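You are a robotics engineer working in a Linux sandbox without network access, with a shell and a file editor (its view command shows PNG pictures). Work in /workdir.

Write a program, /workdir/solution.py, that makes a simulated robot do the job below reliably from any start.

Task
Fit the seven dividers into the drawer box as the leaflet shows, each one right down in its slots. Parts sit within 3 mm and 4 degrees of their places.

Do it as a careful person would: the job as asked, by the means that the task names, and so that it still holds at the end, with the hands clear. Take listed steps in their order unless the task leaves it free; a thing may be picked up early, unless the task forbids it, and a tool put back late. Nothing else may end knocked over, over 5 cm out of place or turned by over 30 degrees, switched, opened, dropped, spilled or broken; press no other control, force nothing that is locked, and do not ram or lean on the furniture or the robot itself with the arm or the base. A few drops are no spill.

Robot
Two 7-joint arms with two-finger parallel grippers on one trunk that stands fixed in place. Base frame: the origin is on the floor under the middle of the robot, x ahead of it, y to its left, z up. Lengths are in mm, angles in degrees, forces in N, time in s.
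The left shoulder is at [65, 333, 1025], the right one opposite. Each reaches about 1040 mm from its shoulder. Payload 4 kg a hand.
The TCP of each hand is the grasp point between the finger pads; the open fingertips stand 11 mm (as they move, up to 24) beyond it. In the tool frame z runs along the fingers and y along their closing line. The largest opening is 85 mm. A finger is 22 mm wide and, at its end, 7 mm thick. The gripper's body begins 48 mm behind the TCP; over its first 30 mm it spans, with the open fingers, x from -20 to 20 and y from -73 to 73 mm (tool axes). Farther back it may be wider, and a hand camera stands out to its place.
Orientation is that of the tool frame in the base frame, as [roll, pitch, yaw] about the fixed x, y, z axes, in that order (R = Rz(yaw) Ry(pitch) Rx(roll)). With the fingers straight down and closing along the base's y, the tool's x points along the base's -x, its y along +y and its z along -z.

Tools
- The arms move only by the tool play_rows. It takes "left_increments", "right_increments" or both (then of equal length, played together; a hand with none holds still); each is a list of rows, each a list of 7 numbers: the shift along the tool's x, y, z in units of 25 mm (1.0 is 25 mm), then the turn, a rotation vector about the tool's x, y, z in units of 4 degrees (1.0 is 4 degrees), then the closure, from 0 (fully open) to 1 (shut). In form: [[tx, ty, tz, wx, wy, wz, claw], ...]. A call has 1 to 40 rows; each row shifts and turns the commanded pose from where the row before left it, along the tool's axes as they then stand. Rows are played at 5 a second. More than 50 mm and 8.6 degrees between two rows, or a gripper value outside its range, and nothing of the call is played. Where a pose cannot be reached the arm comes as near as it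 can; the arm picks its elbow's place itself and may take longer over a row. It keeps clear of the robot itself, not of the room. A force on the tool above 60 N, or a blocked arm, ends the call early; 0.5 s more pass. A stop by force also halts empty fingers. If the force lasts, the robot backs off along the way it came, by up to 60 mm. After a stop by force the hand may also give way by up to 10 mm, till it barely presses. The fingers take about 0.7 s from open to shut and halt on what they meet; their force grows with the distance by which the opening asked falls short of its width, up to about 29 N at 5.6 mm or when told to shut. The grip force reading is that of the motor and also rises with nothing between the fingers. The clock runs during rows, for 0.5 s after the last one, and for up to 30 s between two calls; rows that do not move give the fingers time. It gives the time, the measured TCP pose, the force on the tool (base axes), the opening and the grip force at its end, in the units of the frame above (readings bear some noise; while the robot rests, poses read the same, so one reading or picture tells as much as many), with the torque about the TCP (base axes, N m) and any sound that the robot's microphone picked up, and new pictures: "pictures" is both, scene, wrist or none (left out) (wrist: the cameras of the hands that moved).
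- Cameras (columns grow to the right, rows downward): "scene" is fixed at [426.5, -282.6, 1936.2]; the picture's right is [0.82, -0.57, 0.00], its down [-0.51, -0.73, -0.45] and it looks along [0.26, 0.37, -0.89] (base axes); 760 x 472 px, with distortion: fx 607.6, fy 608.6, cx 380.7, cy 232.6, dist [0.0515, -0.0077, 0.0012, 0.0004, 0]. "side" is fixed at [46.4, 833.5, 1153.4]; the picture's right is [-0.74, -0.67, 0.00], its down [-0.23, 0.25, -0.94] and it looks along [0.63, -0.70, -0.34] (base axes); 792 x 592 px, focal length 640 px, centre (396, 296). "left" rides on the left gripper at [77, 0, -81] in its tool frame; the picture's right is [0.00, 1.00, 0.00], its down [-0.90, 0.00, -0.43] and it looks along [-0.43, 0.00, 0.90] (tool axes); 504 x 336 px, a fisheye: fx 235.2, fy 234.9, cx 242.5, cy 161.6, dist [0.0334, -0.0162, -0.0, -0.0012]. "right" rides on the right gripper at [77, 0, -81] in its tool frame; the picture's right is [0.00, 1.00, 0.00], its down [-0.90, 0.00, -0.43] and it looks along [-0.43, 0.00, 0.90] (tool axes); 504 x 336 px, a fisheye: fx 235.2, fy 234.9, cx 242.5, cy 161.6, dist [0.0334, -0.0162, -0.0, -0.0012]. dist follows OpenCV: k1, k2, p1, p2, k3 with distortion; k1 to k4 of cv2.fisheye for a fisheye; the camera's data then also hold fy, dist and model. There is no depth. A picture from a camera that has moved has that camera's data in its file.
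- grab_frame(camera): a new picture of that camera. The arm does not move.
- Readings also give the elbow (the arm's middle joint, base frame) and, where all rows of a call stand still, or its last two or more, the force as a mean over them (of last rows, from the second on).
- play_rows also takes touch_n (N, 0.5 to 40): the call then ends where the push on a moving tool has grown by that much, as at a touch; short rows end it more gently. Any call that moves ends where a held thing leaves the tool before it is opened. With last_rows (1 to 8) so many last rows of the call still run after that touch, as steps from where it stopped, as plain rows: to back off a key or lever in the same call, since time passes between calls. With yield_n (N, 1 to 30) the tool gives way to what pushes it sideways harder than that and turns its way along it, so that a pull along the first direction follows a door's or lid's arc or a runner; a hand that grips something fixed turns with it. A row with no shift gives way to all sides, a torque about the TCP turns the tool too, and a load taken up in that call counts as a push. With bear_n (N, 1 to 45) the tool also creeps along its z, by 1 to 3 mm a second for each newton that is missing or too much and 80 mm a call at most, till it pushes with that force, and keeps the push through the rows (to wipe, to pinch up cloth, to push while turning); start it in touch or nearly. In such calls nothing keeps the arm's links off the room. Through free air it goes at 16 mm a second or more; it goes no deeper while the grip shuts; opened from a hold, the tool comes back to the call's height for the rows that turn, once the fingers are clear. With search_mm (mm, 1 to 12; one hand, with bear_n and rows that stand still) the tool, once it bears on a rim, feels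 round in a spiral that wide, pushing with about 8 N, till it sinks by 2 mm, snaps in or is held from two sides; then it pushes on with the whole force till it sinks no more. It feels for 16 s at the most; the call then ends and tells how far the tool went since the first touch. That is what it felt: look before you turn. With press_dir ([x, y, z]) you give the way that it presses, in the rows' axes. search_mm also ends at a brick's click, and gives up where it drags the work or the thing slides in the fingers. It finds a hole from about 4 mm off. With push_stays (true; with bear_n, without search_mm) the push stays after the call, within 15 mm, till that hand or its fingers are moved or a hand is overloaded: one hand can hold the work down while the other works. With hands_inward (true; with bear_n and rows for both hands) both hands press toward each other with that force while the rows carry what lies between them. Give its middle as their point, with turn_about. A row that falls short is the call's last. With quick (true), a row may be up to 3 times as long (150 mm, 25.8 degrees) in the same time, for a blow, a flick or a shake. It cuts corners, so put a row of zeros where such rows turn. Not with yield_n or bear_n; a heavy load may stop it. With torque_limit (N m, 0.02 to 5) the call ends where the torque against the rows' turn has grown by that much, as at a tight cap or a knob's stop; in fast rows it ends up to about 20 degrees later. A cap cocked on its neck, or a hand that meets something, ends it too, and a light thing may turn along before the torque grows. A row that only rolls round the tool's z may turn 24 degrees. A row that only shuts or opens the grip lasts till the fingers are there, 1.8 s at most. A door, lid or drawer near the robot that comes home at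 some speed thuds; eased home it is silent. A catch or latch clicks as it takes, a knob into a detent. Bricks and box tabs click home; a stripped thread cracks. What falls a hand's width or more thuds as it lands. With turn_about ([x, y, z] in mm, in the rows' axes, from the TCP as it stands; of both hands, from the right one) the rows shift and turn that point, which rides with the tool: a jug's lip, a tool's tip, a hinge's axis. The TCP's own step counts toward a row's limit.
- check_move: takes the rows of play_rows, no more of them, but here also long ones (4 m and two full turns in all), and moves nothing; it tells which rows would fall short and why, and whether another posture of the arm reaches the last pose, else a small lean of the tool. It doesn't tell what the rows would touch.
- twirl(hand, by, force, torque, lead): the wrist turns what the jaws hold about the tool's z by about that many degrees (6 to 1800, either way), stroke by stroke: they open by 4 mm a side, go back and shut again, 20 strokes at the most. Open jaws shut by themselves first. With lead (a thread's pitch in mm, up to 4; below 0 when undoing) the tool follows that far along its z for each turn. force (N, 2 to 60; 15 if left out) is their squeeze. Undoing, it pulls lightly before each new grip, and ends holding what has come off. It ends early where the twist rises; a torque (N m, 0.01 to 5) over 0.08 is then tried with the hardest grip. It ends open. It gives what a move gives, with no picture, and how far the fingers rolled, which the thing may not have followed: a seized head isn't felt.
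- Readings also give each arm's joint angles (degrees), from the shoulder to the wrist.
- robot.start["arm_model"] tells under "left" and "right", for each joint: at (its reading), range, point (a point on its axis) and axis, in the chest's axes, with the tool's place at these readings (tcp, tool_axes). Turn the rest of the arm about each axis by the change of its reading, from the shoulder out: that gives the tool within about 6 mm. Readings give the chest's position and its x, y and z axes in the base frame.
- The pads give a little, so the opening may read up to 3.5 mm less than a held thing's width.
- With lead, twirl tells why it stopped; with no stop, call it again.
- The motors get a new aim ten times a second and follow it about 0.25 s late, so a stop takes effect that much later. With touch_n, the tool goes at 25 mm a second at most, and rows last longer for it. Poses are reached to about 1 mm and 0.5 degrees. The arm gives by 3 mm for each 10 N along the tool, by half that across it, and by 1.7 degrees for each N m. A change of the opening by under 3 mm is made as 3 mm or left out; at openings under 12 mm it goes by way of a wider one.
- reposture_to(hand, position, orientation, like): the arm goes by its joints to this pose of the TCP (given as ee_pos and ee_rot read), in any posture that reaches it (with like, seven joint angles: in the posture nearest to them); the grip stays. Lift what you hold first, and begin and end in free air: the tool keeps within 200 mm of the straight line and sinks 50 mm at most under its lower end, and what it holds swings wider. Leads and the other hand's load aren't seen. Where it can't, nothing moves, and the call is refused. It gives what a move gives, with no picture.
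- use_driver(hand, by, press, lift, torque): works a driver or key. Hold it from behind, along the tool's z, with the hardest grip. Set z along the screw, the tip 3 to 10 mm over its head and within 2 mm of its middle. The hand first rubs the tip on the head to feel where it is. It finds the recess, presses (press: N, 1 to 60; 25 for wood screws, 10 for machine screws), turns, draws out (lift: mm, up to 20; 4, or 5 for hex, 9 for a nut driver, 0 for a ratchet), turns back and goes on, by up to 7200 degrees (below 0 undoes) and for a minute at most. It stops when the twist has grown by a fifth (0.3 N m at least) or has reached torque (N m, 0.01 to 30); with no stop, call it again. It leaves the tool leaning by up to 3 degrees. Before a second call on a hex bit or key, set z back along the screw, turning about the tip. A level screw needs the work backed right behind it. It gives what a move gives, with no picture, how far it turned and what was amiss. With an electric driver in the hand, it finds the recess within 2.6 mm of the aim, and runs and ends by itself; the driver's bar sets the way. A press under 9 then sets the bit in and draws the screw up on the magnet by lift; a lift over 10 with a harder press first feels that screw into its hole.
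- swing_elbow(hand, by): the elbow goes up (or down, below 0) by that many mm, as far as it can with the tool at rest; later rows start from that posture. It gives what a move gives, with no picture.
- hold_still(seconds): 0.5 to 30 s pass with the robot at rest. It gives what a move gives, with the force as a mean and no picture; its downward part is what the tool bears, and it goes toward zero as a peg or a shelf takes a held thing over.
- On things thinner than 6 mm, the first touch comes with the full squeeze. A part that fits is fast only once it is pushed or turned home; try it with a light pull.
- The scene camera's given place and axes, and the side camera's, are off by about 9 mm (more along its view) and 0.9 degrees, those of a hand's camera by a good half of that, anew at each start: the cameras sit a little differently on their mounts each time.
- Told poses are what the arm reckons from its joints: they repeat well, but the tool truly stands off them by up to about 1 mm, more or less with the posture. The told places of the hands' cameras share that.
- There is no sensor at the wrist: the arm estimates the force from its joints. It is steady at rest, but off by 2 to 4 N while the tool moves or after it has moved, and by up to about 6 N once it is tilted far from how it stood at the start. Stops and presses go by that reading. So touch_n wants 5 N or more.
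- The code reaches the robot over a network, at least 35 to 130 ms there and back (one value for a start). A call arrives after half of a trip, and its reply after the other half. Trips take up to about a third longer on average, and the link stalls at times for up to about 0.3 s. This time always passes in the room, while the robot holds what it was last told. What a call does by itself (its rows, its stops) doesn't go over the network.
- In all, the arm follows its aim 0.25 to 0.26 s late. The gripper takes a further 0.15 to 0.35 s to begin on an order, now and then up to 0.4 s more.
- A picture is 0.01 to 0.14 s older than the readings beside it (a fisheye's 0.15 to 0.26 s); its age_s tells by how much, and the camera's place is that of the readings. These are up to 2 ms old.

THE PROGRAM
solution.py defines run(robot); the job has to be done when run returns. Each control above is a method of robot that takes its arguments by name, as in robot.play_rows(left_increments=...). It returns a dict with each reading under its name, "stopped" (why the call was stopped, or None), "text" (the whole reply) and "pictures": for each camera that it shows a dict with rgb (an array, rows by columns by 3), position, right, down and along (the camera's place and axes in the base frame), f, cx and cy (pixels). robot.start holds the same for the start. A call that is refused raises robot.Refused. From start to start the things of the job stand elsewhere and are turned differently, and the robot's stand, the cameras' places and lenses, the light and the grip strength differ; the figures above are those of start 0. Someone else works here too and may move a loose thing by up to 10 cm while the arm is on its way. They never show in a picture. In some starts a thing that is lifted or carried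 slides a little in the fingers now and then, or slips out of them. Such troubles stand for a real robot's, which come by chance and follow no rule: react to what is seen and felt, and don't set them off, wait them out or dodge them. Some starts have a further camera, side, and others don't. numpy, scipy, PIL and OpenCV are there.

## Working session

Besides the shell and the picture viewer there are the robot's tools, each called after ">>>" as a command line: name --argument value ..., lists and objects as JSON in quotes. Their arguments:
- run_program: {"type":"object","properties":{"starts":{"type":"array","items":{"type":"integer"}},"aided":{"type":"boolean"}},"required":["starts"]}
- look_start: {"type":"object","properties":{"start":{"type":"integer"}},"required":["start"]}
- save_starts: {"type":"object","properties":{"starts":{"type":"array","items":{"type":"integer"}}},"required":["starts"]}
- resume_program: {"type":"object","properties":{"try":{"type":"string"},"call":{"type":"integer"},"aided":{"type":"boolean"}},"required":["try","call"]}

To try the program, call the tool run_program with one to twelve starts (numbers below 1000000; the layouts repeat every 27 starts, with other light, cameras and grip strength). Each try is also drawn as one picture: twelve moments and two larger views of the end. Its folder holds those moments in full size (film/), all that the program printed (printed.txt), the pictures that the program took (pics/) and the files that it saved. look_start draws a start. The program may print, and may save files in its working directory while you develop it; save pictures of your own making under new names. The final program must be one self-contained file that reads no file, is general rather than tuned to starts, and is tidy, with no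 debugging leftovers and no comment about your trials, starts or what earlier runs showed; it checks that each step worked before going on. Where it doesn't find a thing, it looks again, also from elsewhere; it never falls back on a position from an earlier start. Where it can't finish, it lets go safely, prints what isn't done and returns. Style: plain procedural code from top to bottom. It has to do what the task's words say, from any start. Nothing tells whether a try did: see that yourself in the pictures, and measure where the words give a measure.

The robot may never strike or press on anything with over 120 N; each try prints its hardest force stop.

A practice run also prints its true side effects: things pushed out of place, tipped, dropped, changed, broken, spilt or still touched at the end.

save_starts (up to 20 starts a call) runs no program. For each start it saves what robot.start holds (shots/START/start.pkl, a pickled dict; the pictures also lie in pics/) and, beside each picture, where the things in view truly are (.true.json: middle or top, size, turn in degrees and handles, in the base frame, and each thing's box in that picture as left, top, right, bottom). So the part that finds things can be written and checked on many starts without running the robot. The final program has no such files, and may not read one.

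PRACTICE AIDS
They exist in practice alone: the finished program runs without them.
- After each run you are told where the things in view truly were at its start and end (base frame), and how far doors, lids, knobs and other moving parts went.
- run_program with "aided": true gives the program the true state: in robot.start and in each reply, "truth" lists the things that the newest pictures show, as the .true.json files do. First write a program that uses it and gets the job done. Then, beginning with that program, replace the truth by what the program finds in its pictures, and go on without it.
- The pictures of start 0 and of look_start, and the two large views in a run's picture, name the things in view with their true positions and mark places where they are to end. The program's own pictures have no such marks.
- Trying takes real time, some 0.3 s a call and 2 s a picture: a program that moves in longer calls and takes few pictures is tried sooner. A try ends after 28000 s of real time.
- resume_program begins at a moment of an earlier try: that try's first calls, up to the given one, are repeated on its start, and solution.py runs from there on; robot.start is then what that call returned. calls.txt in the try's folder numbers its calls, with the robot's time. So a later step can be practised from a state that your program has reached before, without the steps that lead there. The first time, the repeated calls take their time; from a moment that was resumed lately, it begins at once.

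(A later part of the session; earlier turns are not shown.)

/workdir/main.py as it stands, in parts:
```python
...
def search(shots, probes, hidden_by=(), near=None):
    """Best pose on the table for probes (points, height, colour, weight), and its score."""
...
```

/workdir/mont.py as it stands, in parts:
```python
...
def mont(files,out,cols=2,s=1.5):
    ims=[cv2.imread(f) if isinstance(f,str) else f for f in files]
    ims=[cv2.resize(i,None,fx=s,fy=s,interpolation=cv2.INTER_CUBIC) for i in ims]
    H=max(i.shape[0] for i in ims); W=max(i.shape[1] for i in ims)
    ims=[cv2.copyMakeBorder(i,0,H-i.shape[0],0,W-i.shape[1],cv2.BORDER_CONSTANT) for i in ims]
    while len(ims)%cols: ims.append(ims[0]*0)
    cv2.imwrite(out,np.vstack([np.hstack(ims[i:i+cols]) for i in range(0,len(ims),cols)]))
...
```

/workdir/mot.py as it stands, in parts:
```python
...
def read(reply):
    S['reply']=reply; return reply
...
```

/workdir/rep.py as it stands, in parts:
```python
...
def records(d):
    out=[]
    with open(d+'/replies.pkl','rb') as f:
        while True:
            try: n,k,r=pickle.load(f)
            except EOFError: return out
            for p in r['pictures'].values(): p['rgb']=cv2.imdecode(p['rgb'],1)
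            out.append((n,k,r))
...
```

>>> run_program --starts '[100,101,102,103,104,105,106,107,108,109,110,111]'

```text
start 100: the program ran to its end; ended at 593 s after 211 calls; force stops 0; side effects: none; picture: runs/019_start100/film.png
truly, at the start (base frame, mm): drawer box middle [714.0, 195.0, 760.0], turned 179.0 degrees; dark long divider middle [712.0, 499.0, 755.0], turned -1.0 degrees; light long divider middle [713.0, 541.0, 755.0], turned -1.0 degrees; cross divider middle [704.0, -1.0, 755.0], turned 18.0 degrees; cross divider middle [731.0, -81.0, 755.0], turned 18.0 degrees; bridge divider middle [714.0, 583.0, 755.0], turned -1.0 degrees; dark short divider middle [744.0, -121.0, 755.0], turned 18.0 degrees; light short divider middle [718.0, -41.0, 755.0], turned 18.0 degrees; wide divider holder middle [724.0, -61.0, 733.0], turned -72.0 degrees
truly, at the end (base frame, mm): drawer box middle [659.0, 247.0, 760.0], turned -103.0 degrees; dark long divider middle [621.0, 277.0, 749.0], turned -103.0 degrees; light long divider middle [694.0, 260.0, 749.0], turned -103.0 degrees; cross divider middle [682.0, 340.0, 749.0], turned -13.0 degrees; cross divider middle [654.0, 223.0, 749.0], turned -13.0 degrees; bridge divider middle [684.0, 380.0, 749.0], turned -13.0 degrees; dark short divider middle [571.0, 186.0, 749.0], turned -13.0 degrees; light short divider middle [731.0, 266.0, 749.0], turned -13.0 degrees; narrow divider holder middle [713.0, 541.0, 733.0], turned -91.0 degrees
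All seven dividers are down in their slots.

start 101: the program ran to its end; ended at 562 s after 205 calls; force stops 0; side effects: none; picture: runs/019_start101/film.png
truly, at the start (base frame, mm): drawer box middle [780.0, 225.0, 760.0], turned 161.0 degrees; dark long divider middle [738.0, 495.0, 755.0], turned -9.0 degrees; light long divider middle [744.0, 536.0, 755.0], turned -9.0 degrees; cross divider middle [748.0, -35.0, 755.0], turned 1.0 degrees; cross divider middle [749.0, -119.0, 755.0], turned 1.0 degrees; bridge divider middle [751.0, 578.0, 755.0], turned -9.0 degrees; dark short divider middle [749.0, -161.0, 755.0], turned 1.0 degrees; light short divider middle [748.0, -77.0, 755.0], turned 1.0 degrees
truly, at the end (base frame, mm): drawer box middle [663.0, 215.0, 760.0], turned -111.0 degrees; dark long divider middle [628.0, 250.0, 749.0], turned -111.0 degrees; light long divider middle [699.0, 224.0, 749.0], turned -111.0 degrees; cross divider middle [697.0, 305.0, 749.0], turned -20.0 degrees; cross divider middle [655.0, 192.0, 749.0], turned -20.0 degrees; bridge divider middle [704.0, 345.0, 749.0], turned -21.0 degrees; dark short divider middle [568.0, 166.0, 749.0], turned -21.0 degrees; light short divider middle [737.0, 226.0, 749.0], turned -20.0 degrees; narrow divider holder middle [744.0, 536.0, 733.0], turned -99.0 degrees
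All seven dividers are down in their slots.

start 102: the program ran to its end; ended at 663 s after 245 calls; force stops 0; side effects: none; picture: runs/019_start102/film.png
truly, at the start (base frame, mm): drawer box middle [768.0, 242.0, 760.0], turned -101.0 degrees; dark long divider middle [739.0, 525.0, 755.0], turned 12.0 degrees; light long divider middle [730.0, 566.0, 755.0], turned 12.0 degrees; cross divider middle [699.0, -35.0, 755.0], turned -21.0 degrees; cross divider middle [669.0, -113.0, 755.0], turned -21.0 degrees; bridge divider middle [721.0, 607.0, 755.0], turned 12.0 degrees; dark short divider middle [654.0, -152.0, 755.0], turned -21.0 degrees; light short divider middle [684.0, -74.0, 755.0], turned -21.0 degrees; wide divider holder middle [676.0, -93.0, 733.0], turned -111.0 degrees; narrow divider holder middle [730.0, 566.0, 733.0], turned -78.0 degrees
truly, at the end (base frame, mm): drawer box middle [724.0, 289.0, 760.0], turned -87.0 degrees; dark long divider middle [679.0, 308.0, 749.0], turned -87.0 degrees; light long divider middle [753.0, 312.0, 749.0], turned -87.0 degrees; cross divider middle [719.0, 385.0, 749.0], turned 3.0 degrees; cross divider middle [726.0, 265.0, 749.0], turned 3.0 degrees; bridge divider middle [710.0, 425.0, 750.0], turned 3.0 degrees; dark short divider middle [658.0, 206.0, 749.0], turned 3.0 degrees; light short divider middle [788.0, 329.0, 749.0], turned 3.0 degrees; narrow divider holder middle [730.0, 566.0, 733.0], turned -78.0 degrees
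All seven dividers are down in their slots.

start 103: the program ran to its end; ended at 495 s after 190 calls; force stops 0; side effects: none; picture: runs/019_start103/film.png
truly, at the start (base frame, mm): drawer box middle [699.0, 261.0, 760.0], turned -87.0 degrees; dark long divider middle [721.0, 505.0, 755.0], turned -12.0 degrees; light long divider middle [729.0, 546.0, 755.0], turned -12.0 degrees; cross divider middle [706.0, -21.0, 755.0], turned -8.0 degrees; cross divider middle [694.0, -105.0, 755.0], turned -8.0 degrees; bridge divider middle [738.0, 587.0, 755.0], turned -12.0 degrees; dark short divider middle [688.0, -146.0, 755.0], turned -8.0 degrees; light short divider middle [700.0, -63.0, 755.0], turned -8.0 degrees; narrow divider holder middle [729.0, 546.0, 733.0], turned -102.0 degrees; wide divider holder middle [697.0, -84.0, 733.0], turned -98.0 degrees
truly, at the end (base frame, mm): drawer box middle [699.0, 261.0, 760.0], turned -87.0 degrees; dark long divider middle [653.0, 280.0, 749.0], turned -87.0 degrees; light long divider middle [728.0, 284.0, 749.0], turned -87.0 degrees; cross divider middle [693.0, 357.0, 749.0], turned 3.0 degrees; cross divider middle [701.0, 237.0, 749.0], turned 3.0 degrees; bridge divider middle [684.0, 397.0, 749.0], turned 3.0 degrees; dark short divider middle [633.0, 178.0, 749.0], turned 4.0 degrees; light short divider middle [761.0, 301.0, 749.0], turned 3.0 degrees; narrow divider holder middle [729.0, 546.0, 733.0], turned -102.0 degrees
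truly, parts that move: pizza box left back ear turns from 90 (shut) to 0 (open) degrees: 0 at the start, 0 to 0 on the way, 0 at the end; pizza box left side turns from 90 (shut) to 0 (open) degrees: 0 at the start, 0 to 0 on the way, 0 at the end
All seven dividers are down in their slots.

start 104: the program ran to its end; ended at 514 s after 194 calls; force stops 0; side effects: none; picture: runs/019_start104/film.png
truly, at the start (base frame, mm): drawer box middle [698.0, 226.0, 760.0], turned -98.0 degrees; dark long divider middle [718.0, 518.0, 755.0], turned 1.0 degrees; light long divider middle [718.0, 560.0, 755.0], turned 1.0 degrees; cross divider middle [743.0, -19.0, 755.0], turned -1.0 degrees; cross divider middle [742.0, -103.0, 755.0], turned -1.0 degrees; bridge divider middle [717.0, 602.0, 755.0], turned 1.0 degrees; dark short divider middle [741.0, -145.0, 755.0], turned -1.0 degrees; light short divider middle [742.0, -61.0, 755.0], turned -1.0 degrees
truly, at the end (base frame, mm): drawer box middle [698.0, 226.0, 760.0], turned -98.0 degrees; dark long divider middle [656.0, 253.0, 749.0], turned -98.0 degrees; light long divider middle [731.0, 243.0, 749.0], turned -98.0 degrees; cross divider middle [711.0, 321.0, 750.0], turned -8.0 degrees; cross divider middle [695.0, 203.0, 750.0], turned -8.0 degrees; bridge divider middle [709.0, 363.0, 749.0], turned -8.0 degrees; dark short divider middle [616.0, 158.0, 749.0], turned -8.0 degrees; light short divider middle [767.0, 253.0, 749.0], turned -8.0 degrees; narrow divider holder middle [718.0, 560.0, 733.0], turned -89.0 degrees
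truly, parts that move: pizza box left lid wing turns from 90 (shut) to 0 (open) degrees: 0 at the start, 0 to 0 on the way, 0 at the end; pizza box left back ear turns from 90 (shut) to 0 (open) degrees: 0 at the start, 0 to 0 on the way, 0 at the end; pizza box lid turns from 90 (shut) to 0 (open) degrees: 0 at the start, 0 to 0 on the way, 0 at the end; pizza box lid flap turns from 90 (shut) to 0 (open) degrees: 0 at the start, 0 to 0 on the way, 0 at the end; pizza box left front ear turns from 90 (shut) to 0 (open) degrees: -0 at the start, -0 to -0 on the way, -0 at the end; pizza box left side turns from 90 (shut) to 0 (open) degrees: 0 at the start, 0 to 0 on the way, 0 at the end; pizza box front wall turns from 90 (shut) to 0 (open) degrees: -0 at the start, -0 to -0 on the way, -0 at the end; pizza box wall top turns from 90 (shut) to 0 (open) degrees: -0 at the start, -0 to -0 on the way, -0 at the end
All seven dividers are down in their slots.

start 105: the program ran to its end; ended at 596 s after 231 calls; force stops 0; side effects: none; picture: runs/019_start105/film.png
truly, at the start (base frame, mm): drawer box middle [742.0, 259.0, 760.0], turned -82.0 degrees; dark long divider middle [739.0, 519.0, 755.0], turned 5.0 degrees; light long divider middle [735.0, 560.0, 755.0], turned 5.0 degrees; cross divider middle [693.0, 1.0, 755.0], turned 1.0 degrees; cross divider middle [694.0, -83.0, 755.0], turned 1.0 degrees; bridge divider middle [731.0, 602.0, 755.0], turned 5.0 degrees; dark short divider middle [695.0, -125.0, 755.0], turned 1.0 degrees; light short divider middle [694.0, -41.0, 755.0], turned 1.0 degrees; narrow divider holder middle [735.0, 560.0, 733.0], turned -85.0 degrees; wide divider holder middle [694.0, -62.0,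 733.0], turned -89.0 degrees
truly, at the end (base frame, mm): drawer box middle [742.0, 258.0, 760.0], turned -82.0 degrees; dark long divider middle [694.0, 272.0, 749.0], turned -82.0 degrees; light long divider middle [769.0, 283.0, 749.0], turned -82.0 degrees; cross divider middle [728.0, 353.0, 749.0], turned 8.0 degrees; cross divider middle [745.0, 234.0, 749.0], turned 8.0 degrees; bridge divider middle [715.0, 391.0, 749.0], turned 8.0 degrees; dark short divider middle [681.0, 169.0, 749.0], turned 8.0 degrees; light short divider middle [801.0, 303.0, 749.0], turned 8.0 degrees; narrow divider holder middle [735.0, 560.0, 733.0], turned -85.0 degrees
All seven dividers are down in their slots.

start 106: the program ran to its end; ended at 529 s after 159 calls; force stops 0; side effects: none; picture: runs/019_start106/film.png
truly, at the start (base frame, mm): drawer box middle [678.0, 234.0, 760.0], turned 90.0 degrees; dark long divider middle [740.0, 533.0, 755.0], turned -10.0 degrees; light long divider middle [748.0, 574.0, 755.0], turned -10.0 degrees; cross divider middle [684.0, -9.0, 755.0], turned -9.0 degrees; cross divider middle [672.0, -92.0, 755.0], turned -9.0 degrees; bridge divider middle [755.0, 615.0, 755.0], turned -10.0 degrees; dark short divider middle [665.0, -134.0, 755.0], turned -9.0 degrees; light short divider middle [678.0, -51.0, 755.0], turned -9.0 degrees; narrow divider holder middle [748.0, 574.0, 733.0], turned -100.0 degrees
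truly, at the end (base frame, mm): drawer box middle [658.0, 248.0, 760.0], turned -113.0 degrees; dark long divider middle [741.0, 534.0, 755.0], turned -10.0 degrees; light long divider middle [743.0, 577.0, 755.0], turned -9.0 degrees; cross divider middle [684.0, -9.0, 755.0], turned -9.0 degrees; cross divider middle [672.0, -92.0, 755.0], turned -9.0 degrees; bridge divider middle [755.0, 617.0, 755.0], turned -10.0 degrees; dark short divider middle [665.0, -134.0, 755.0], turned -9.0 degrees; light short divider middle [678.0, -51.0, 755.0], turned -9.0 degrees; narrow divider holder middle [748.0, 576.0, 733.0], turned -99.0 degrees
Not done: light long divider, dark long divider, first cross divider, second cross divider, bridge divider, light short divider, dark short divider

start 107: the program ran to its end; ended at 633 s after 228 calls; force stops 0; side effects: none; picture: runs/019_start107/film.png
truly, at the start (base frame, mm): drawer box middle [764.0, 230.0, 760.0], turned -176.0 degrees; dark long divider middle [726.0, 516.0, 755.0], turned 0.0 degrees; light long divider middle [726.0, 558.0, 755.0], turned 0.0 degrees; cross divider middle [656.0, 2.0, 755.0], turned -2.0 degrees; cross divider middle [654.0, -82.0, 755.0], turned -2.0 degrees; bridge divider middle [726.0, 600.0, 755.0], turned 0.0 degrees; dark short divider middle [652.0, -124.0, 755.0], turned -2.0 degrees; light short divider middle [655.0, -40.0, 755.0], turned -2.0 degrees
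truly, at the end (base frame, mm): drawer box middle [680.0, 236.0, 760.0], turned -104.0 degrees; dark long divider middle [641.0, 267.0, 749.0], turned -104.0 degrees; light long divider middle [714.0, 250.0, 749.0], turned -104.0 degrees; cross divider middle [703.0, 330.0, 749.0], turned -13.0 degrees; cross divider middle [674.0, 213.0, 749.0], turned -14.0 degrees; bridge divider middle [705.0, 370.0, 749.0], turned -14.0 degrees; dark short divider middle [591.0, 176.0, 749.0], turned -14.0 degrees; light short divider middle [752.0, 256.0, 749.0], turned -13.0 degrees; narrow divider holder middle [726.0, 558.0, 733.0], turned -90.0 degrees
All seven dividers are down in their slots.

start 108: the program ran to its end; ended at 589 s after 221 calls; force stops 0; side effects: none; picture: runs/019_start108/film.png
truly, at the start (base frame, mm): drawer box middle [741.0, 253.0, 760.0], turned -147.0 degrees; dark long divider middle [730.0, 510.0, 755.0], turned -6.0 degrees; light long divider middle [734.0, 552.0, 755.0], turned -6.0 degrees; cross divider middle [735.0, -33.0, 755.0], turned 8.0 degrees; cross divider middle [747.0, -116.0, 755.0], turned 8.0 degrees; bridge divider middle [738.0, 594.0, 755.0], turned -6.0 degrees; dark short divider middle [753.0, -157.0, 755.0], turned 8.0 degrees; light short divider middle [741.0, -74.0, 755.0], turned 8.0 degrees; narrow divider holder middle [734.0, 552.0, 733.0], turned -96.0 degrees
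truly, at the end (base frame, mm): drawer box middle [661.0, 221.0, 760.0], turned -109.0 degrees; dark long divider middle [625.0, 255.0, 749.0], turned -109.0 degrees; light long divider middle [696.0, 231.0, 749.0], turned -109.0 degrees; cross divider middle [692.0, 311.0, 749.0], turned -19.0 degrees; cross divider middle [653.0, 198.0, 749.0], turned -19.0 degrees; bridge divider middle [699.0, 352.0, 749.0], turned -19.0 degrees; dark short divider middle [567.0, 170.0, 749.0], turned -19.0 degrees; light short divider middle [734.0, 234.0, 749.0], turned -19.0 degrees; narrow divider holder middle [734.0, 552.0, 733.0], turned -96.0 degrees
All seven dividers are down in their slots.

start 109: the program ran to its end; ended at 554 s after 201 calls; force stops 0; side effects: none; picture: runs/019_start109/film.png
truly, at the start (base frame, mm): drawer box middle [710.0, 261.0, 760.0], turned -93.0 degrees; dark long divider middle [757.0, 505.0, 755.0], turned 8.0 degrees; light long divider middle [751.0, 546.0, 755.0], turned 8.0 degrees; cross divider middle [708.0, -6.0, 755.0], turned -5.0 degrees; cross divider middle [701.0, -90.0, 755.0], turned -5.0 degrees; bridge divider middle [745.0, 588.0, 755.0], turned 8.0 degrees; dark short divider middle [697.0, -132.0, 755.0], turned -5.0 degrees; light short divider middle [705.0, -48.0, 755.0], turned -5.0 degrees; wide divider holder middle [703.0, -69.0, 733.0], turned -95.0 degrees; narrow divider holder middle [751.0, 546.0, 733.0], turned -82.0 degrees
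truly, at the end (base frame, mm): drawer box middle [710.0, 261.0, 760.0], turned -93.0 degrees; dark long divider middle [666.0, 284.0, 749.0], turned -94.0 degrees; light long divider middle [742.0, 280.0, 749.0], turned -93.0 degrees; cross divider middle [716.0, 357.0, 749.0], turned -3.0 degrees; cross divider middle [708.0, 237.0, 749.0], turned -3.0 degrees; bridge divider middle [711.0, 396.0, 749.0], turned -3.0 degrees; dark short divider middle [633.0, 186.0, 749.0], turned -3.0 degrees; light short divider middle [777.0, 293.0, 749.0], turned -3.0 degrees; narrow divider holder middle [751.0, 546.0, 733.0], turned -82.0 degrees
All seven dividers are down in their slots.

start 110: the program ran to its end; ended at 512 s after 194 calls; force stops 0; side effects: none; picture: runs/019_start110/film.png
truly, at the start (base frame, mm): drawer box middle [757.0, 239.0, 760.0], turned -79.0 degrees; dark long divider middle [751.0, 508.0, 755.0], turned 15.0 degrees; light long divider middle [740.0, 549.0, 755.0], turned 15.0 degrees; cross divider middle [679.0, -19.0, 755.0], turned -7.0 degrees; cross divider middle [669.0, -103.0, 755.0], turned -7.0 degrees; bridge divider middle [729.0, 589.0, 755.0], turned 15.0 degrees; dark short divider middle [664.0, -144.0, 755.0], turned -7.0 degrees; light short divider middle [674.0, -61.0, 755.0], turned -7.0 degrees; narrow divider holder middle [740.0, 549.0, 733.0], turned -75.0 degrees; wide divider holder middle [672.0, -82.0, 733.0], turned -97.0 degrees
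truly, at the end (base frame, mm): drawer box middle [757.0, 238.0, 760.0], turned -79.0 degrees; dark long divider middle [709.0, 250.0, 749.0], turned -79.0 degrees; light long divider middle [783.0, 265.0, 749.0], turned -79.0 degrees; cross divider middle [739.0, 333.0, 750.0], turned 11.0 degrees; cross divider middle [762.0, 215.0, 749.0], turned 11.0 degrees; bridge divider middle [724.0, 371.0, 749.0], turned 11.0 degrees; dark short divider middle [702.0, 146.0, 749.0], turned 11.0 degrees; light short divider middle [814.0, 286.0, 749.0], turned 11.0 degrees; narrow divider holder middle [740.0, 549.0, 733.0], turned -75.0 degrees
All seven dividers are down in their slots.

start 111: the program ran to its end; ended at 1015 s after 224 calls; force stops 0; side effects: div cross a on the floor; picture: runs/019_start111/film.png
truly, at the start (base frame, mm): drawer box middle [742.0, 245.0, 760.0], turned -75.0 degrees; dark long divider middle [746.0, 499.0, 755.0], turned -3.0 degrees; light long divider middle [749.0, 541.0, 755.0], turned -3.0 degrees; cross divider middle [695.0, -28.0, 755.0], turned -5.0 degrees; cross divider middle [687.0, -112.0, 755.0], turned -5.0 degrees; bridge divider middle [751.0, 582.0, 755.0], turned -3.0 degrees; dark short divider middle [683.0, -153.0, 755.0], turned -5.0 degrees; light short divider middle [691.0, -70.0, 755.0], turned -5.0 degrees; wide divider holder middle [689.0, -91.0, 733.0], turned -95.0 degrees
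truly, at the end (base frame, mm): drawer box middle [742.0, 245.0, 760.0], turned -75.0 degrees; dark long divider middle [693.0, 253.0, 749.0], turned -75.0 degrees; light long divider middle [766.0, 273.0, 749.0], turned -75.0 degrees; cross divider middle [304.0, -306.0, 23.0], turned -179.0 degrees; cross divider middle [687.0, -112.0, 755.0], turned -5.0 degrees; bridge divider middle [751.0, 582.0, 755.0], turned -3.0 degrees; dark short divider middle [683.0, -153.0, 755.0], turned -5.0 degrees; light short divider middle [691.0, -70.0, 755.0], turned -5.0 degrees; narrow divider holder middle [749.0, 541.0, 733.0], turned -93.0 degrees
Not done: first cross divider, second cross divider, bridge divider, light short divider, dark short divider
```

```bash
cd /workdir; cp main.py v/main_019.py; for s in 106 111; do echo == $s; grep -v "  fit#\|check_dir\|search\|settle\|reposture" runs/019_start$s/log.txt | cut -c1-200 | tail -n 75; done
```

```text
== 106
9|55| find_box  True
16|88| map_table  True
16|88| survey  True
16|88| plan_box  (33, array([677.9, 213.1,  90. ]), array([ 667.9,  273.1, -110. ]))
38|146| find_box  True
38|146| drag_box  (True, array([ 665.9,  267.4, -113.2]))
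42|154| pick light long divider False [ -9.6   0.5 -25. ] [-50.  83. -96.  64. -91. -74. 175.]
48|167| hunt light long divider True 0.95 [747.6 573.9 754.4] [  0.3   0.2 -10.5]
48|167| locate light long divider True
52|199| take light long divider True left 6.1 [ 5.1  0.2 21.4] [-1.9, -0.4, -0.2]
54|202| pick_up light long divider True on left width 6.1/85.1 J [-51.  86. -95.  64. -89. -71. 176.] [-69.   7. -33. 115. -23.  47.  72.]
55|203| retrieve light long divider True
56|205| insert light long divider False
59|207| STOP row 20 (left hand): the force on the tool changed by as much as was asked ([750.7, 574.3, 775.5], [-2.0, 0.9, -1.0])
62|219| put_back light long divider True
65|233| find_box  True
72|261| map_table  True
72|261| survey  True
76|276| take light long divider True left 6.1 [ 8.2  0.1 21.6] [-1.7, -0.7, -1.2]
77|276| droop light long divider -17.3 0.51
78|278| droop light long divider -15.9 0.46
78|278| pick light long divider True [ -8.5   0.5 -24.9] [-50.  89. -96.  63. -86. -71. 175.]
79|280| insert light long divider False
85|287| put_back light long divider True
89|302| find_box  True
96|330| map_table  True
96|330| survey  True
100|342| pick light long divider False [-13.5   0.4 -26. ] [-48.  85. -98.  66. -89. -74. 175.]
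106|355| hunt light long divider True 0.96 [745.2 576.9 755.2] [ 0.3  0.1 -9.6]
106|355| locate light long divider True
110|387| take light long divider True left 6.1 [ 5.1  0.4 22. ] [-2.0, 0.3, -0.5]
112|390| pick_up light long divider True on left width 6.1/85.1 J [-51.  86. -95.  64. -89. -71. 176.] [-69.   7. -33. 115. -23.  47.  72.]
113|391| retrieve light long divider True
114|393| insert light long divider False
117|394| STOP row 16 (left hand): the force on the tool changed by as much as was asked ([747.9, 578.4, 790.8], [-1.1, -0.6, 0.9])
120|405| put_back light long divider True
123|419| find_box  True
130|447| map_table  True
130|447| survey  True
134|458| pick light long divider False [-14.8   0.4 -26.1] [-48.  85. -99.  67. -89. -74. 176.]
140|472| hunt light long divider True 0.96 [743.3 576.9 755.1] [  0.4   0.  -10.2]
140|472| locate light long divider True
144|503| take light long divider True left 6.1 [ 5.6 -0.5 21.2] [-2.5, -0.3, -1.1]
146|507| pick_up light long divider True on left width 6.1/85.1 J [-52.  85. -95.  65. -90. -71. 176.] [-69.   7. -32. 115. -23.  47.  72.]
147|508| retrieve light long divider True
148|509| insert light long divider False
154|518| put_back light long divider True
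156|529| end cpu 107
== 111
9|48| find_box  True
16|80| map_table  True
16|80| survey  True
21|97| take light long divider True left 6.0 [ 7.5 -0.1 21.4] [1.2, 1.2, 1.2]
22|97| droop light long divider -0.9 0.94
23|100| droop light long divider 3.4 0.92
23|100| pick light long divider True [ -3.1  -0.1 -24.8] [-21.  50.   0.  66. -15.  42.  34.]
27|112| sight light long divider True 0.88 [ -0.9   0.4 104.1  -0.1  -0.6  -0.2]
38|127| sight light long divider True 0.91 [-1.1 -0.1 37.1 -0.3 -3.1 -0.2]
41|133| sight light long divider True 0.85 [-1.9  0.2 83.3 -0.3 -3.3 -0.3]
52|148| sight light long divider True 0.94 [-0.8  0.1 38.   0.2 -2.8  0.1]
55|153| sight light long divider True 0.88 [-1.8 -0.2 82.2  0.1 -3.3  0. ]
60|162| sight light long divider True 0.94 [ 0.5  0.  37.4  0.1 -4.8  0.1]
63|167| sight light long divider True 0.88 [-0.5  0.8 87.5  0.3 -4.8  0.1]
68|176| sight light long divider True 0.93 [-1.5 -0.3 37.9 -0.2 -0.1  0.1]
69|182| insert light long divider True
74|187| seated light long divider True 0.91 [-0.5  0.7]
80|209| take dark long divider True left 6.0 [-4.1 -0.  21.8] [1.8, 1.3, -0.2]
81|209| droop dark long divider 1.6 0.91
82|212| droop dark long divider 4.0 0.92
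82|212| pick dark long divider True [ -3.2   0.  -25.1] [-18.  47.  -0.  74. -14.  37.  31.]
86|223| sight dark long divider True 0.90 [ -1.4   0.  104.5   0.3  -0.4   0. ]
91|232| sight dark long divider True 0.95 [ 0.3 -0.1 37.4  0.4 -0.   0. ]
92|238| insert dark long divider True
97|244| seated dark long divider True 0.97 [-1.1  0.3]
103|265| take first cross divider True left 6.0 [-12.9   0.4  21.6] [2.1, 0.8, 0.7]
104|265| droop first cross divider -4.4 1.00
105|268| droop first cross divider 2.4 0.99
105|268| pick first cross divider True [ -5.3   0.2 -25.1] [ 46.  50.  23.  68.  -8.  41. -24.]
106|268| STOP row 6 (left hand): the held thing left the tool ([689.7, 75.1, 875.8], [1.9, -0.1, 0.2])
106|270| insert first cross divider False
110|288| hunt first cross divider True 0.99 [697.9  10.2 743.5] [ 0.1 -0.1 -4.3]
114|326| hunt first cross divider True 0.88 [698.   10.8 743.5] [-0.2 -0.  -4.3]
114|326| locate first cross divider True
120|371| take first cross divider True right 6.0 [-113.5   -0.1   24.3] [-0.7, 3.2, 0.8]
122|376| pick_up first cross divider True on right width 85.2/6.0 J [-69.   7. -33. 115. -24.  47.  72.] [ 44.  50. -16. 106. -73. -61.  33.]
124|383| hand_over first cross divider None on right width 85.2/6.0 J [-69.   7. -33. 115. -24.  47.  72.] [ -35.   31.  -62.   87. -141.  -62.  146.]
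124|383| hand_over first cross divider None on right width 85.2/6.0 J [-69.   7. -33. 115. -24.  47.  72.] [ -35.   31.  -62.   87. -141.  -62.  146.]
124|383| hand_over first cross divider None on right width 85.2/6.0 J [-69.   7. -33. 115. -24.  47.  72.] [ -35.   31.  -62.   87. -141.  -62.  146.]
124|383| hand_over first cross divider None on right width 85.2/6.0 J [-69.   7. -33. 115. -24.  47.  72.] [ -35.   31.  -62.   87. -141.  -62.  146.]
128|406| lay_down first cross divider None
128|406| retrieve first cross divider True
134|438| hunt first cross divider True 0.95 [ 882.1 -259.7  743. ] [-0. -0.  0.]
134|438| locate first cross divider True
140|476| take first cross divider True right 6.0 [-112.9   -0.3   24. ] [0.1, 3.1, 1.4]
142|480| pick_up first cross divider True on right width 85.2/6.0 J [-71.   7. -34. 115. -23.  47.  71.] [-16.  57. -40. 106. -30. -47.  47.]
144|483| STOP row 16 (right hand): the held thing left the tool ([600.3, -299.1, 1039.8], [1.3, -0.2, 0.8])
144|483| SOUND ['heard: thud']
145|487| SOUND ['heard: thud, thud']
145|497| hand_over first cross divider None on right width 85.2/0.0 J [-71.   7. -34. 115. -23.  47.  71.] [ 7. 18.  4. 89. -0. 53. -3.]
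145|497| retrieve first cross divider True
150|521| hunt first cross divider False 0.68 [ 707.7 -350.7  727.4] [-26.3  -0.1   0.1]
154|556| hunt first cross divider True 0.71 [ 612.  -446.   797.6] [-44.9  -4.6   4.6]
158|591| hunt first cross divider False 0.64 [ 591.8 -334.1  746.5] [-33.7   1.3  -0.9]
162|627| hunt first cross divider False 0.67 [ 513.2 -392.3  792.2] [-20.5  10.4  -2.3]
166|662| hunt first cross divider False 0.75 [ 633.8 -274.7  807.7] [133.4   2.3  -1.7]
170|698| hunt first cross divider False 0.68 [ 520.3 -352.4  803.8] [-29.9  15.   -4.6]
174|734| hunt first cross divider False 0.65 [ 478.9 -367.6  817. ] [-35.  -15.4   8.8]
178|769| hunt first cross divider False 0.62 [ 391.2 -477.1  813.7] [-45.9   9.8   6.5]
182|804| hunt first cross divider False 0.00 [715.7 339.5 750. ] [-0.1  0.1 15.4]
187|841| hunt first cross divider True 0.91 [627.1 249.9 709. ] [ -0.7   0.9 105.6]
191|886| hunt first cross divider False 0.68 [ 653.1 -339.7  743.6] [-32.5   3.7  -2.4]
195|921| hunt first cross divider False 0.58 [ 577.8 -465.4  775.4] [-47.4   6.4  -5.8]
199|955| hunt first cross divider False 0.70 [ 615.8 -396.2  770.8] [-20.3  -0.9   0.4]
203|988| hunt first cross divider False 0.64 [ 520.6 -473.1  814.8] [-49.1   2.1  -1.8]
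203|988| locate first cross divider False
203|988| retrieve first cross divider False
205|1008| find_box  True
205|1008| inspect  0.4/0.92 -0.5/0.91
207|1015| end cpu 318
```

```bash
cd /workdir && for s in 100 101 102 103 104 105 107 108 109 110; do echo == $s; grep -E "left the tool|SOUND|False|hunt|pick_up|hand_over|put_back|lay_down" runs/019_start$s/log.txt | cut -c1-160; done
```

```text
== 100
== 101
== 102
== 103
== 104
== 105
== 107
97|292| STOP row 8 (left hand): the held thing left the tool ([643.5, 2.2, 857.7], [-0.6, -0.8, 0.0])
98|296| pick first cross divider False [ -1.9   0.  -25.1] [ 47.  46.  21.  80.  -4.  34. -31.]
103|315| hunt first cross divider True 0.94 [655.4   2.  754.9] [ 0.2 -0.  -1.9]
109|351| pick_up first cross divider True on left width 5.9/85.0 J [ 53.  47.  32.  80. -16.  36. -21.] [-72.   8. -36. 115. -22.  47.  70.]
== 108
== 109
119|335| STOP row 7 (left hand): the held thing left the tool ([741.9, 587.1, 853.8], [-0.8, 0.1, 0.9])
120|338| pick bridge divider False [  7.6  -0.  -25. ] [-23.  51.   2.  68. -13.  37.  25.]
125|358| hunt bridge divider True 0.96 [749.1 587.8 756.7] [-0.1  0.2  7.2]
131|388| pick_up bridge divider True on left width 6.1/85.3 J [-25.  51.  -2.  66.  -8.  39.  22.] [-69.   7. -32. 115. -24.  47.  72.]
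== 110
```

```bash
cd /workdir && python3 - <<'EOF'
import rep, numpy as np, glob, re
np.set_printoptions(precision=0, suppress=True, linewidth=200)
R=rep.records('runs/019_start106')
for i in list(range(15,43,2)):
    n,k,r=R[i]; print(i,n[:6],np.array(r['left_ee_pos']),np.array(r['left_ee_rot']),np.array(r['left_joint angles']))
for d in sorted(glob.glob('runs/019_start*')):
    R=rep.records(d); J=np.array([r['left_joint angles'] for n,k,r in R[3:] if 'left_joint angles' in r]); K=np.array([r['right_joint angles'] for n,k,r in R[3:] if 'right_joint angles' in r])
    L=open(d+'/log.txt').read(); tries=[]; c=0
    for l in L.split('\n'):
        if '| settle' in l: c+=1
        if '| insert' in l: tries.append(c); c=0
    print(d[-3:],'L J5',J[:,4].min(),J[:,4].max(),'J6',J[:,5].min(),'J7',J[:,6].min(),J[:,6].max(),'J2',J[:,1].max(),'| R J5',K[:,4].min(),K[:,4].max(),'J6',K[:,5].min(),tries)
print(R[0][2]['arm_model']['left']); print(R[0][2]['arm_model']['right']['axis'])
EOF
```

```text
15 play_r [696.  52. 875.] [-180.  -40.  -80.] [-10.  60. -39.  67.  -6.  46.  76.]
17 play_r [696.  52. 875.] [180. -40. -80.] [ -9.  60. -39.  67.  -6.  46.  75.]
19 play_r [562. 234. 846.] [180. -30. -90.] [-30.  50. -40.  91.  -1.  48.  92.]
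21 play_r [562. 234. 771.] [-180.  -30.  -90.] [-29.  57. -37.  93.   1.  39.  95.]
23 play_r [538. 226. 773.] [180. -30. -76.] [-30.  52. -36. 106.  -4.  23.  86.]
25 play_r [552. 185. 773.] [180. -31. -46.] [-18.  48. -32. 118. -20.  -3.  66.]
27 play_r [590. 156. 774.] [179. -30. -16.] [  7.  44. -16. 115. -49. -13.  52.]
29 play_r [650. 147. 773.] [180. -30.  14.] [  25.   49.   -2.   98. -113.  -22.   80.]
31 play_r [706. 176. 773.] [180. -30.  44.] [  23.   58.   -5.   73. -133.  -47.   79.]
33 play_r [770. 215. 772.] [180. -30.  69.] [  20.   74.   -6.   34. -143.  -75.   79.]
35 play_r [770. 215. 769.] [-180.  -30.   68.] [  20.   74.   -6.   35. -143.  -74.   79.]
37 play_r [770. 214. 874.] [-180.  -30.   68.] [  20.   68.   -6.   29. -144.  -84.   86.]
39 play_r [750. 556. 875.] [-180.  -25.  -10.] [ -49.   84. -102.   63.  -88.  -78.  176.]
41 play_r [750. 562. 852.] [-179.  -25.  -10.] [-50.  83. -96.  64. -91. -74. 175.]
100 L J5 -34.7 26.8 J6 -37.0 J7 -99.3 116.0 J2 80.0 | R J5 -39.7 -13.0 J6 -84.4 [1, 1, 1, 1, 1, 1, 1]
101 L J5 -39.5 17.1 J6 -25.4 J7 -97.8 120.2 J2 77.3 | R J5 -38.1 -12.8 J6 -85.1 [1, 1, 1, 1, 1, 1, 1]
102 L J5 -22.4 20.7 J6 8.6 J7 -92.5 116.9 J2 73.4 | R J5 -38.7 -6.9 J6 -72.4 [1, 2, 1, 1, 1, 1, 2]
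103 L J5 -23.5 16.3 J6 8.1 J7 -90.8 97.7 J2 69.4 | R J5 -38.4 -7.3 J6 -79.1 [1, 1, 1, 1, 1, 1, 1]
104 L J5 -31.6 17.6 J6 -15.6 J7 -94.8 107.4 J2 73.1 | R J5 -35.8 -10.5 J6 -81.0 [1, 1, 1, 1, 1, 1, 1]
105 L J5 -19.7 16.4 J6 15.5 J7 -91.5 91.5 J2 74.8 | R J5 -28.6 -6.1 J6 -69.6 [2, 1, 1, 1, 1, 1, 1]
106 L J5 -145.1 15.4 J6 -104.7 J7 -96.9 176.0 J2 91.5 | R J5 -23.4 -23.3 J6 47.1 [0, 0, 0, 0]
107 L J5 -24.4 16.9 J6 -1.7 J7 -105.7 102.5 J2 73.5 | R J5 -39.1 -11.5 J6 -80.0 [1, 1, 1, 1, 1, 1, 1]
108 L J5 -36.0 32.4 J6 -40.5 J7 -93.5 112.2 J2 78.9 | R J5 -38.2 -12.5 J6 -85.4 [3, 1, 1, 1, 1, 1, 1]
109 L J5 -27.6 15.8 J6 5.3 J7 -91.2 110.7 J2 73.1 | R J5 -38.4 -9.3 J6 -75.1 [1, 1, 1, 1, 1, 1, 1]
110 L J5 -17.7 17.2 J6 15.0 J7 -94.5 87.2 J2 75.4 | R J5 -24.1 -12.7 J6 -63.5 [1, 1, 2, 1, 1, 1, 1]
111 L J5 -33.5 57.5 J6 1.2 J7 -166.9 84.8 J2 77.7 | R J5 -141.3 -0.5 J6 -71.1 [4, 1, 0]
{'at': [-58.48, 24.82, -5.22, 84.62, 2.3, 70.76, -127.09], 'range': [[-175.0, 175.0], [-126.0, 126.0], [-175.0, 175.0], [2.0, 145.0], [-175.0, 175.0], [-117.0, 117.0], [-175.0, 175.0]], 'point': [[60.0, 330.0, -128.4], [55.4, 332.8, 0.0], [96.1, 411.4, 191.0], [147.4, 482.9, 382.2], [271.0, 636.2, 313.4], [331.3, 715.9, 278.3], [331.3, 715.5, 110.9]], 'axis': [[0.0, 0.0, -1.0], [-0.8525, 0.5227, 0.0], [0.2194, 0.3578, 0.9077], [-0.8058, 0.591, -0.0382], [0.5682, 0.7534, -0.331], [-0.7985, 0.6021, -0.0003], [-0.0008, -0.0015, -1.0]], 'slides': [False, False, False, False, False, False, False], 'tcp': [331.2, 715.3, -31.2], 'tool_axes': [[-1.0, -0.0012, 0.0008], [-0.0012, 1.0, -0.0015], [-0.0008, -0.0015, -1.0]]}
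[[0.0, 0.0, 1.0], [-0.1783, 0.984, 0.0], [-0.3468, -0.0629, -0.9358], [-0.5921, 0.7885, 0.1665], [-0.781, -0.6124, 0.1224], [-0.6171, 0.7869, -0.0009], [-0.0001, 0.0011, 1.0]]
```

```bash
cd /workdir && python3 - <<'EOF'
import re
for s,n in ((102,1),(102,6),(105,0),(108,0),(110,2),(111,0)):
    L=open('runs/019_start%d/log.txt'%s).read().split('\n'); c=0; print('==',s)
    for l in L:
        if c==n and re.search(r'\| (sight|settle|STOP)',l): print(re.sub(r'(light|dark|first|second) \w+ divider ','',l).replace('the force on the tool changed by as much as was asked','')[:120])
        if '| insert' in l: c+=1
EOF
```

```text
== 102
79|298| sight True 0.91 [ -2.8  -0.1 106.3   0.3  -0.6  -0.4]
86|310| settle  [-0.2 -0.1 53.3  0.  -0.1  0.2]
89|312| sight True 0.94 [-0.   0.3 37.  -0.  -3.5  0. ]
92|318| sight True 0.93 [-0.8  0.6 85.2  0.1 -3.3 -0. ]
95|325| settle  [ 0.3  0.2 52.7 -0.1  0.1 -0.1]
98|327| sight True 0.94 [ 0.   0.6 36.8 -0.1 -0.  -0.1]
== 102
216|608| sight True 0.90 [ 0.2  0.4 99.5 -0.1  0.3 -0. ]
222|618| settle  [-0.1 -0.  53.  -0.1  0.3 -0. ]
225|620| sight True 0.95 [ 0.1 -0.2 43.6  0.   0.8 -0. ]
228|624| sight True 0.95 [-0.2 -0.5 76.7 -0.   0.4  0. ]
230|629| settle  [ 0.2 -0.4 53.3 -0.2 -0.3  0. ]
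233|631| sight True 0.93 [ 0.7 -0.1 38.1 -0.2  0.   0.1]
== 105
41|146| sight True 0.88 [-2.6  0.1 99.8  0.2 -1.5 -0.2]
49|160| settle  [ 0.4 -0.4 52.4 -0.1 -0.   0.3]
52|163| sight True 0.93 [ 0.9  0.2 43.5  0.1  1.2  0.2]
55|168| sight True 0.86 [ 1.2 -0.2 77.5  0.1  0.9  0.3]
57|174| settle  [ 0.5  0.1 53.   0.1  0.1 -0.1]
60|176| sight True 0.92 [ 0.4  0.1 38.4  0.3  0.3 -0.1]
== 108
40|159| sight True 0.79 [  0.3  -0.4 106.1   0.1  -0.5  -0. ]
42|166| settle  [-0.3  0.4 52.8  0.2 -0.1 -0. ]
45|168| sight True 0.96 [-0.3  0.3 38.8  0.5  1.2  0.1]
46|168| STOP row 9 (left hand):  ([694.9, 224.1, 787.9], [0.1, -0.9, 0.2])
49|176| sight True 0.89 [ 0.3 -0.2 78.   0.6  2.   0.1]
51|181| settle  [-0.2 -0.2 53.1 -0.  -0.  -0. ]
54|184| sight True 0.96 [ 0.1 -0.6 37.6  0.  -0.  -0.1]
55|184| STOP row 10 (left hand):  ([694.9, 225.1, 786.8], [0.9, -1.0, 1.1])
58|192| sight True 0.86 [ 0.6 -0.1 75.3  0.2  0.5  0. ]
60|197| settle  [ 1.  -0.1 53.  -0.1  0.   0. ]
63|199| sight True 0.94 [ 1.  -0.3 37.8 -0.2 -0.1 -0. ]
== 110
74|232| sight True 0.81 [ -1.3   0.9 103.9   0.4  -0.1  -0. ]
77|240| settle  [ 0.4 -0.1 53.4 -0.1  0.  -0.1]
80|242| sight True 0.94 [-0.2  0.1 41.3  0.1 -0.9 -0.1]
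81|242| STOP row 8 (left hand):  ([725.4, 330.1, 798.6], [-5.1, -1.4, 2.1])
84|250| sight True 0.83 [ 0.2  0.1 76.5 -0.2 -6.9 -0.2]
87|257| settle  [ 0.1  0.3 52.4 -0.2  0.4  0.2]
90|260| sight True 0.95 [-0.1  0.4 38.3  0.1  0.5  0.1]
== 111
27|112| sight True 0.88 [ -0.9   0.4 104.1  -0.1  -0.6  -0.2]
35|125| settle  [ 0.4 -0.2 52.9 -0.  -0.1 -0.2]
38|127| sight True 0.91 [-1.1 -0.1 37.1 -0.3 -3.1 -0.2]
41|133| sight True 0.85 [-1.9  0.2 83.3 -0.3 -3.3 -0.3]
49|146| settle  [-0.3  0.4 53.7 -0.   0.   0.2]
52|148| sight True 0.94 [-0.8  0.1 38.   0.2 -2.8  0.1]
55|153| sight True 0.88 [-1.8 -0.2 82.2  0.1 -3.3  0. ]
57|159| settle  [ 1.1  0.3 53.1  0.3 -0.   0.1]
60|162| sight True 0.94 [ 0.5  0.  37.4  0.1 -4.8  0.1]
63|167| sight True 0.88 [-0.5  0.8 87.5  0.3 -4.8  0.1]
65|173| settle  [-1.5  0.  52.9  0.  -0.1  0.2]
68|176| sight True 0.93 [-1.5 -0.3 37.9 -0.2 -0.1  0.1]
```

```bash
cd /workdir && grep -E "^(41|52)\|" runs/019_start105/log.txt | cut -c1-220; grep -E "^(216|225)\|" runs/019_start102/log.txt | cut -c1-220; grep -E "droop" runs/019_start105/log.txt | head -2;  grep -E "droop" runs/019_start102/log.txt | tail -2; cat mont.py
```

```text
41|146|   fit#11 box 0.86 | [ 0.2 -0.3 -0.1 -0.  -0.   0. ]
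41|146|   fit#12 box 0.79 | [-5.3 -6.5  0.3 -0.3  0.3 -0.5]
41|146|   fit#13 box 0.84 light long  0.88 | [ 0.1 -0.1 -0.  -0.   0.   0. ] [-1.2 -0.5 -0.4 -0.1  0.2 -0.1] [-0.4  0.3 -0.4  0.3 -0.6 -0. ]
41|146| sight light long divider True 0.88 [-2.6  0.1 99.8  0.2 -1.5 -0.2]
52|163|   fit#14 box 0.95 | [-0.4 -0.3 -0.  -0.  -0.  -0. ]
52|163|   fit#15 box 0.95 | [ 2.  -0.6 -4.4  0.5 -0.8  0.6]
52|163|   fit#16 box 0.96 light long  0.93 | [-0.   0.1 -0.  -0.  -0.  -0. ] [ 0.4  0.1  0.1  0.  -0.   0. ] [ 0.4 -0.   0.3  0.2 -0.1 -0.1]
52|163| sight light long divider True 0.93 [ 0.9  0.2 43.5  0.1  1.2  0.2]
216|608|   fit#90 box 0.95 | [ 0.4 -0.5  0.2  0.   0.   0. ]
216|608|   fit#91 box 0.95 | [ 1.1 -2.4 -3.6 -0.5 -0.2  0. ]
216|608|   fit#92 box 0.96 dark short  0.90 | [-0.  -0.1  0.   0.  -0.  -0. ] [ 0.1 -0.3 -0.4 -0.1 -0.  -0. ] [ 0.   0.1 -0.3  0.   0.2  0.1]
216|608| sight dark short divider True 0.90 [ 0.2  0.4 99.5 -0.1  0.3 -0. ]
225|620|   fit#93 box 0.89 | [ 0.4 -0.6  0.1  0.   0.  -0. ]
225|620|   fit#94 box 0.95 | [ 0.7  0.2 -1.9 -0.  -0.3  0.1]
225|620|   fit#95 box 0.92 dark short  0.95 | [ 0.  0. -0.  0.  0. -0.] [ 0.2 -0.  -0.1 -0.  -0.  -0. ] [ 0.2 -0.3  1.2  0.1  0.4 -0. ]
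225|620| sight dark short divider True 0.95 [ 0.1 -0.2 43.6  0.   0.8 -0. ]
22|101| droop light long divider -15.1 0.82
23|104| droop light long divider -3.0 0.90
211|594| droop dark short divider 4.3 1.00
212|598| droop dark short divider 2.9 1.00
import cv2,sys,numpy as np
def mont(files,out,cols=2,s=1.5):
    ims=[cv2.imread(f) if isinstance(f,str) else f for f in files]
    ims=[cv2.resize(i,None,fx=s,fy=s,interpolation=cv2.INTER_CUBIC) for i in ims]
    H=max(i.shape[0] for i in ims); W=max(i.shape[1] for i in ims)
    ims=[cv2.copyMakeBorder(i,0,H-i.shape[0],0,W-i.shape[1],cv2.BORDER_CONSTANT) for i in ims]
    while len(ims)%cols: ims.append(ims[0]*0)
    cv2.imwrite(out,np.vstack([np.hstack(ims[i:i+cols]) for i in range(0,len(ims),cols)]))
if __name__=='__main__':
    d=sys.argv[1]
    mont([f'{d}/pics/{x}.png' for x in sys.argv[4:]],'v/a.png',int(sys.argv[2]),float(sys.argv[3]))
```

```bash
cd /workdir && python3 - <<'EOF'
import cv2
from mont import mont
ims=[]
for f in ('runs/019_start105/fit013.jpg','runs/019_start105/fit016.jpg','runs/019_start102/fit092.jpg','runs/019_start102/fit095.jpg'):
    im=cv2.imread(f); ims.append(im[60:460,1008+100:2016-100])
mont(ims,'v/a.png',2,1.1)
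EOF
```

```text
(no output)
```

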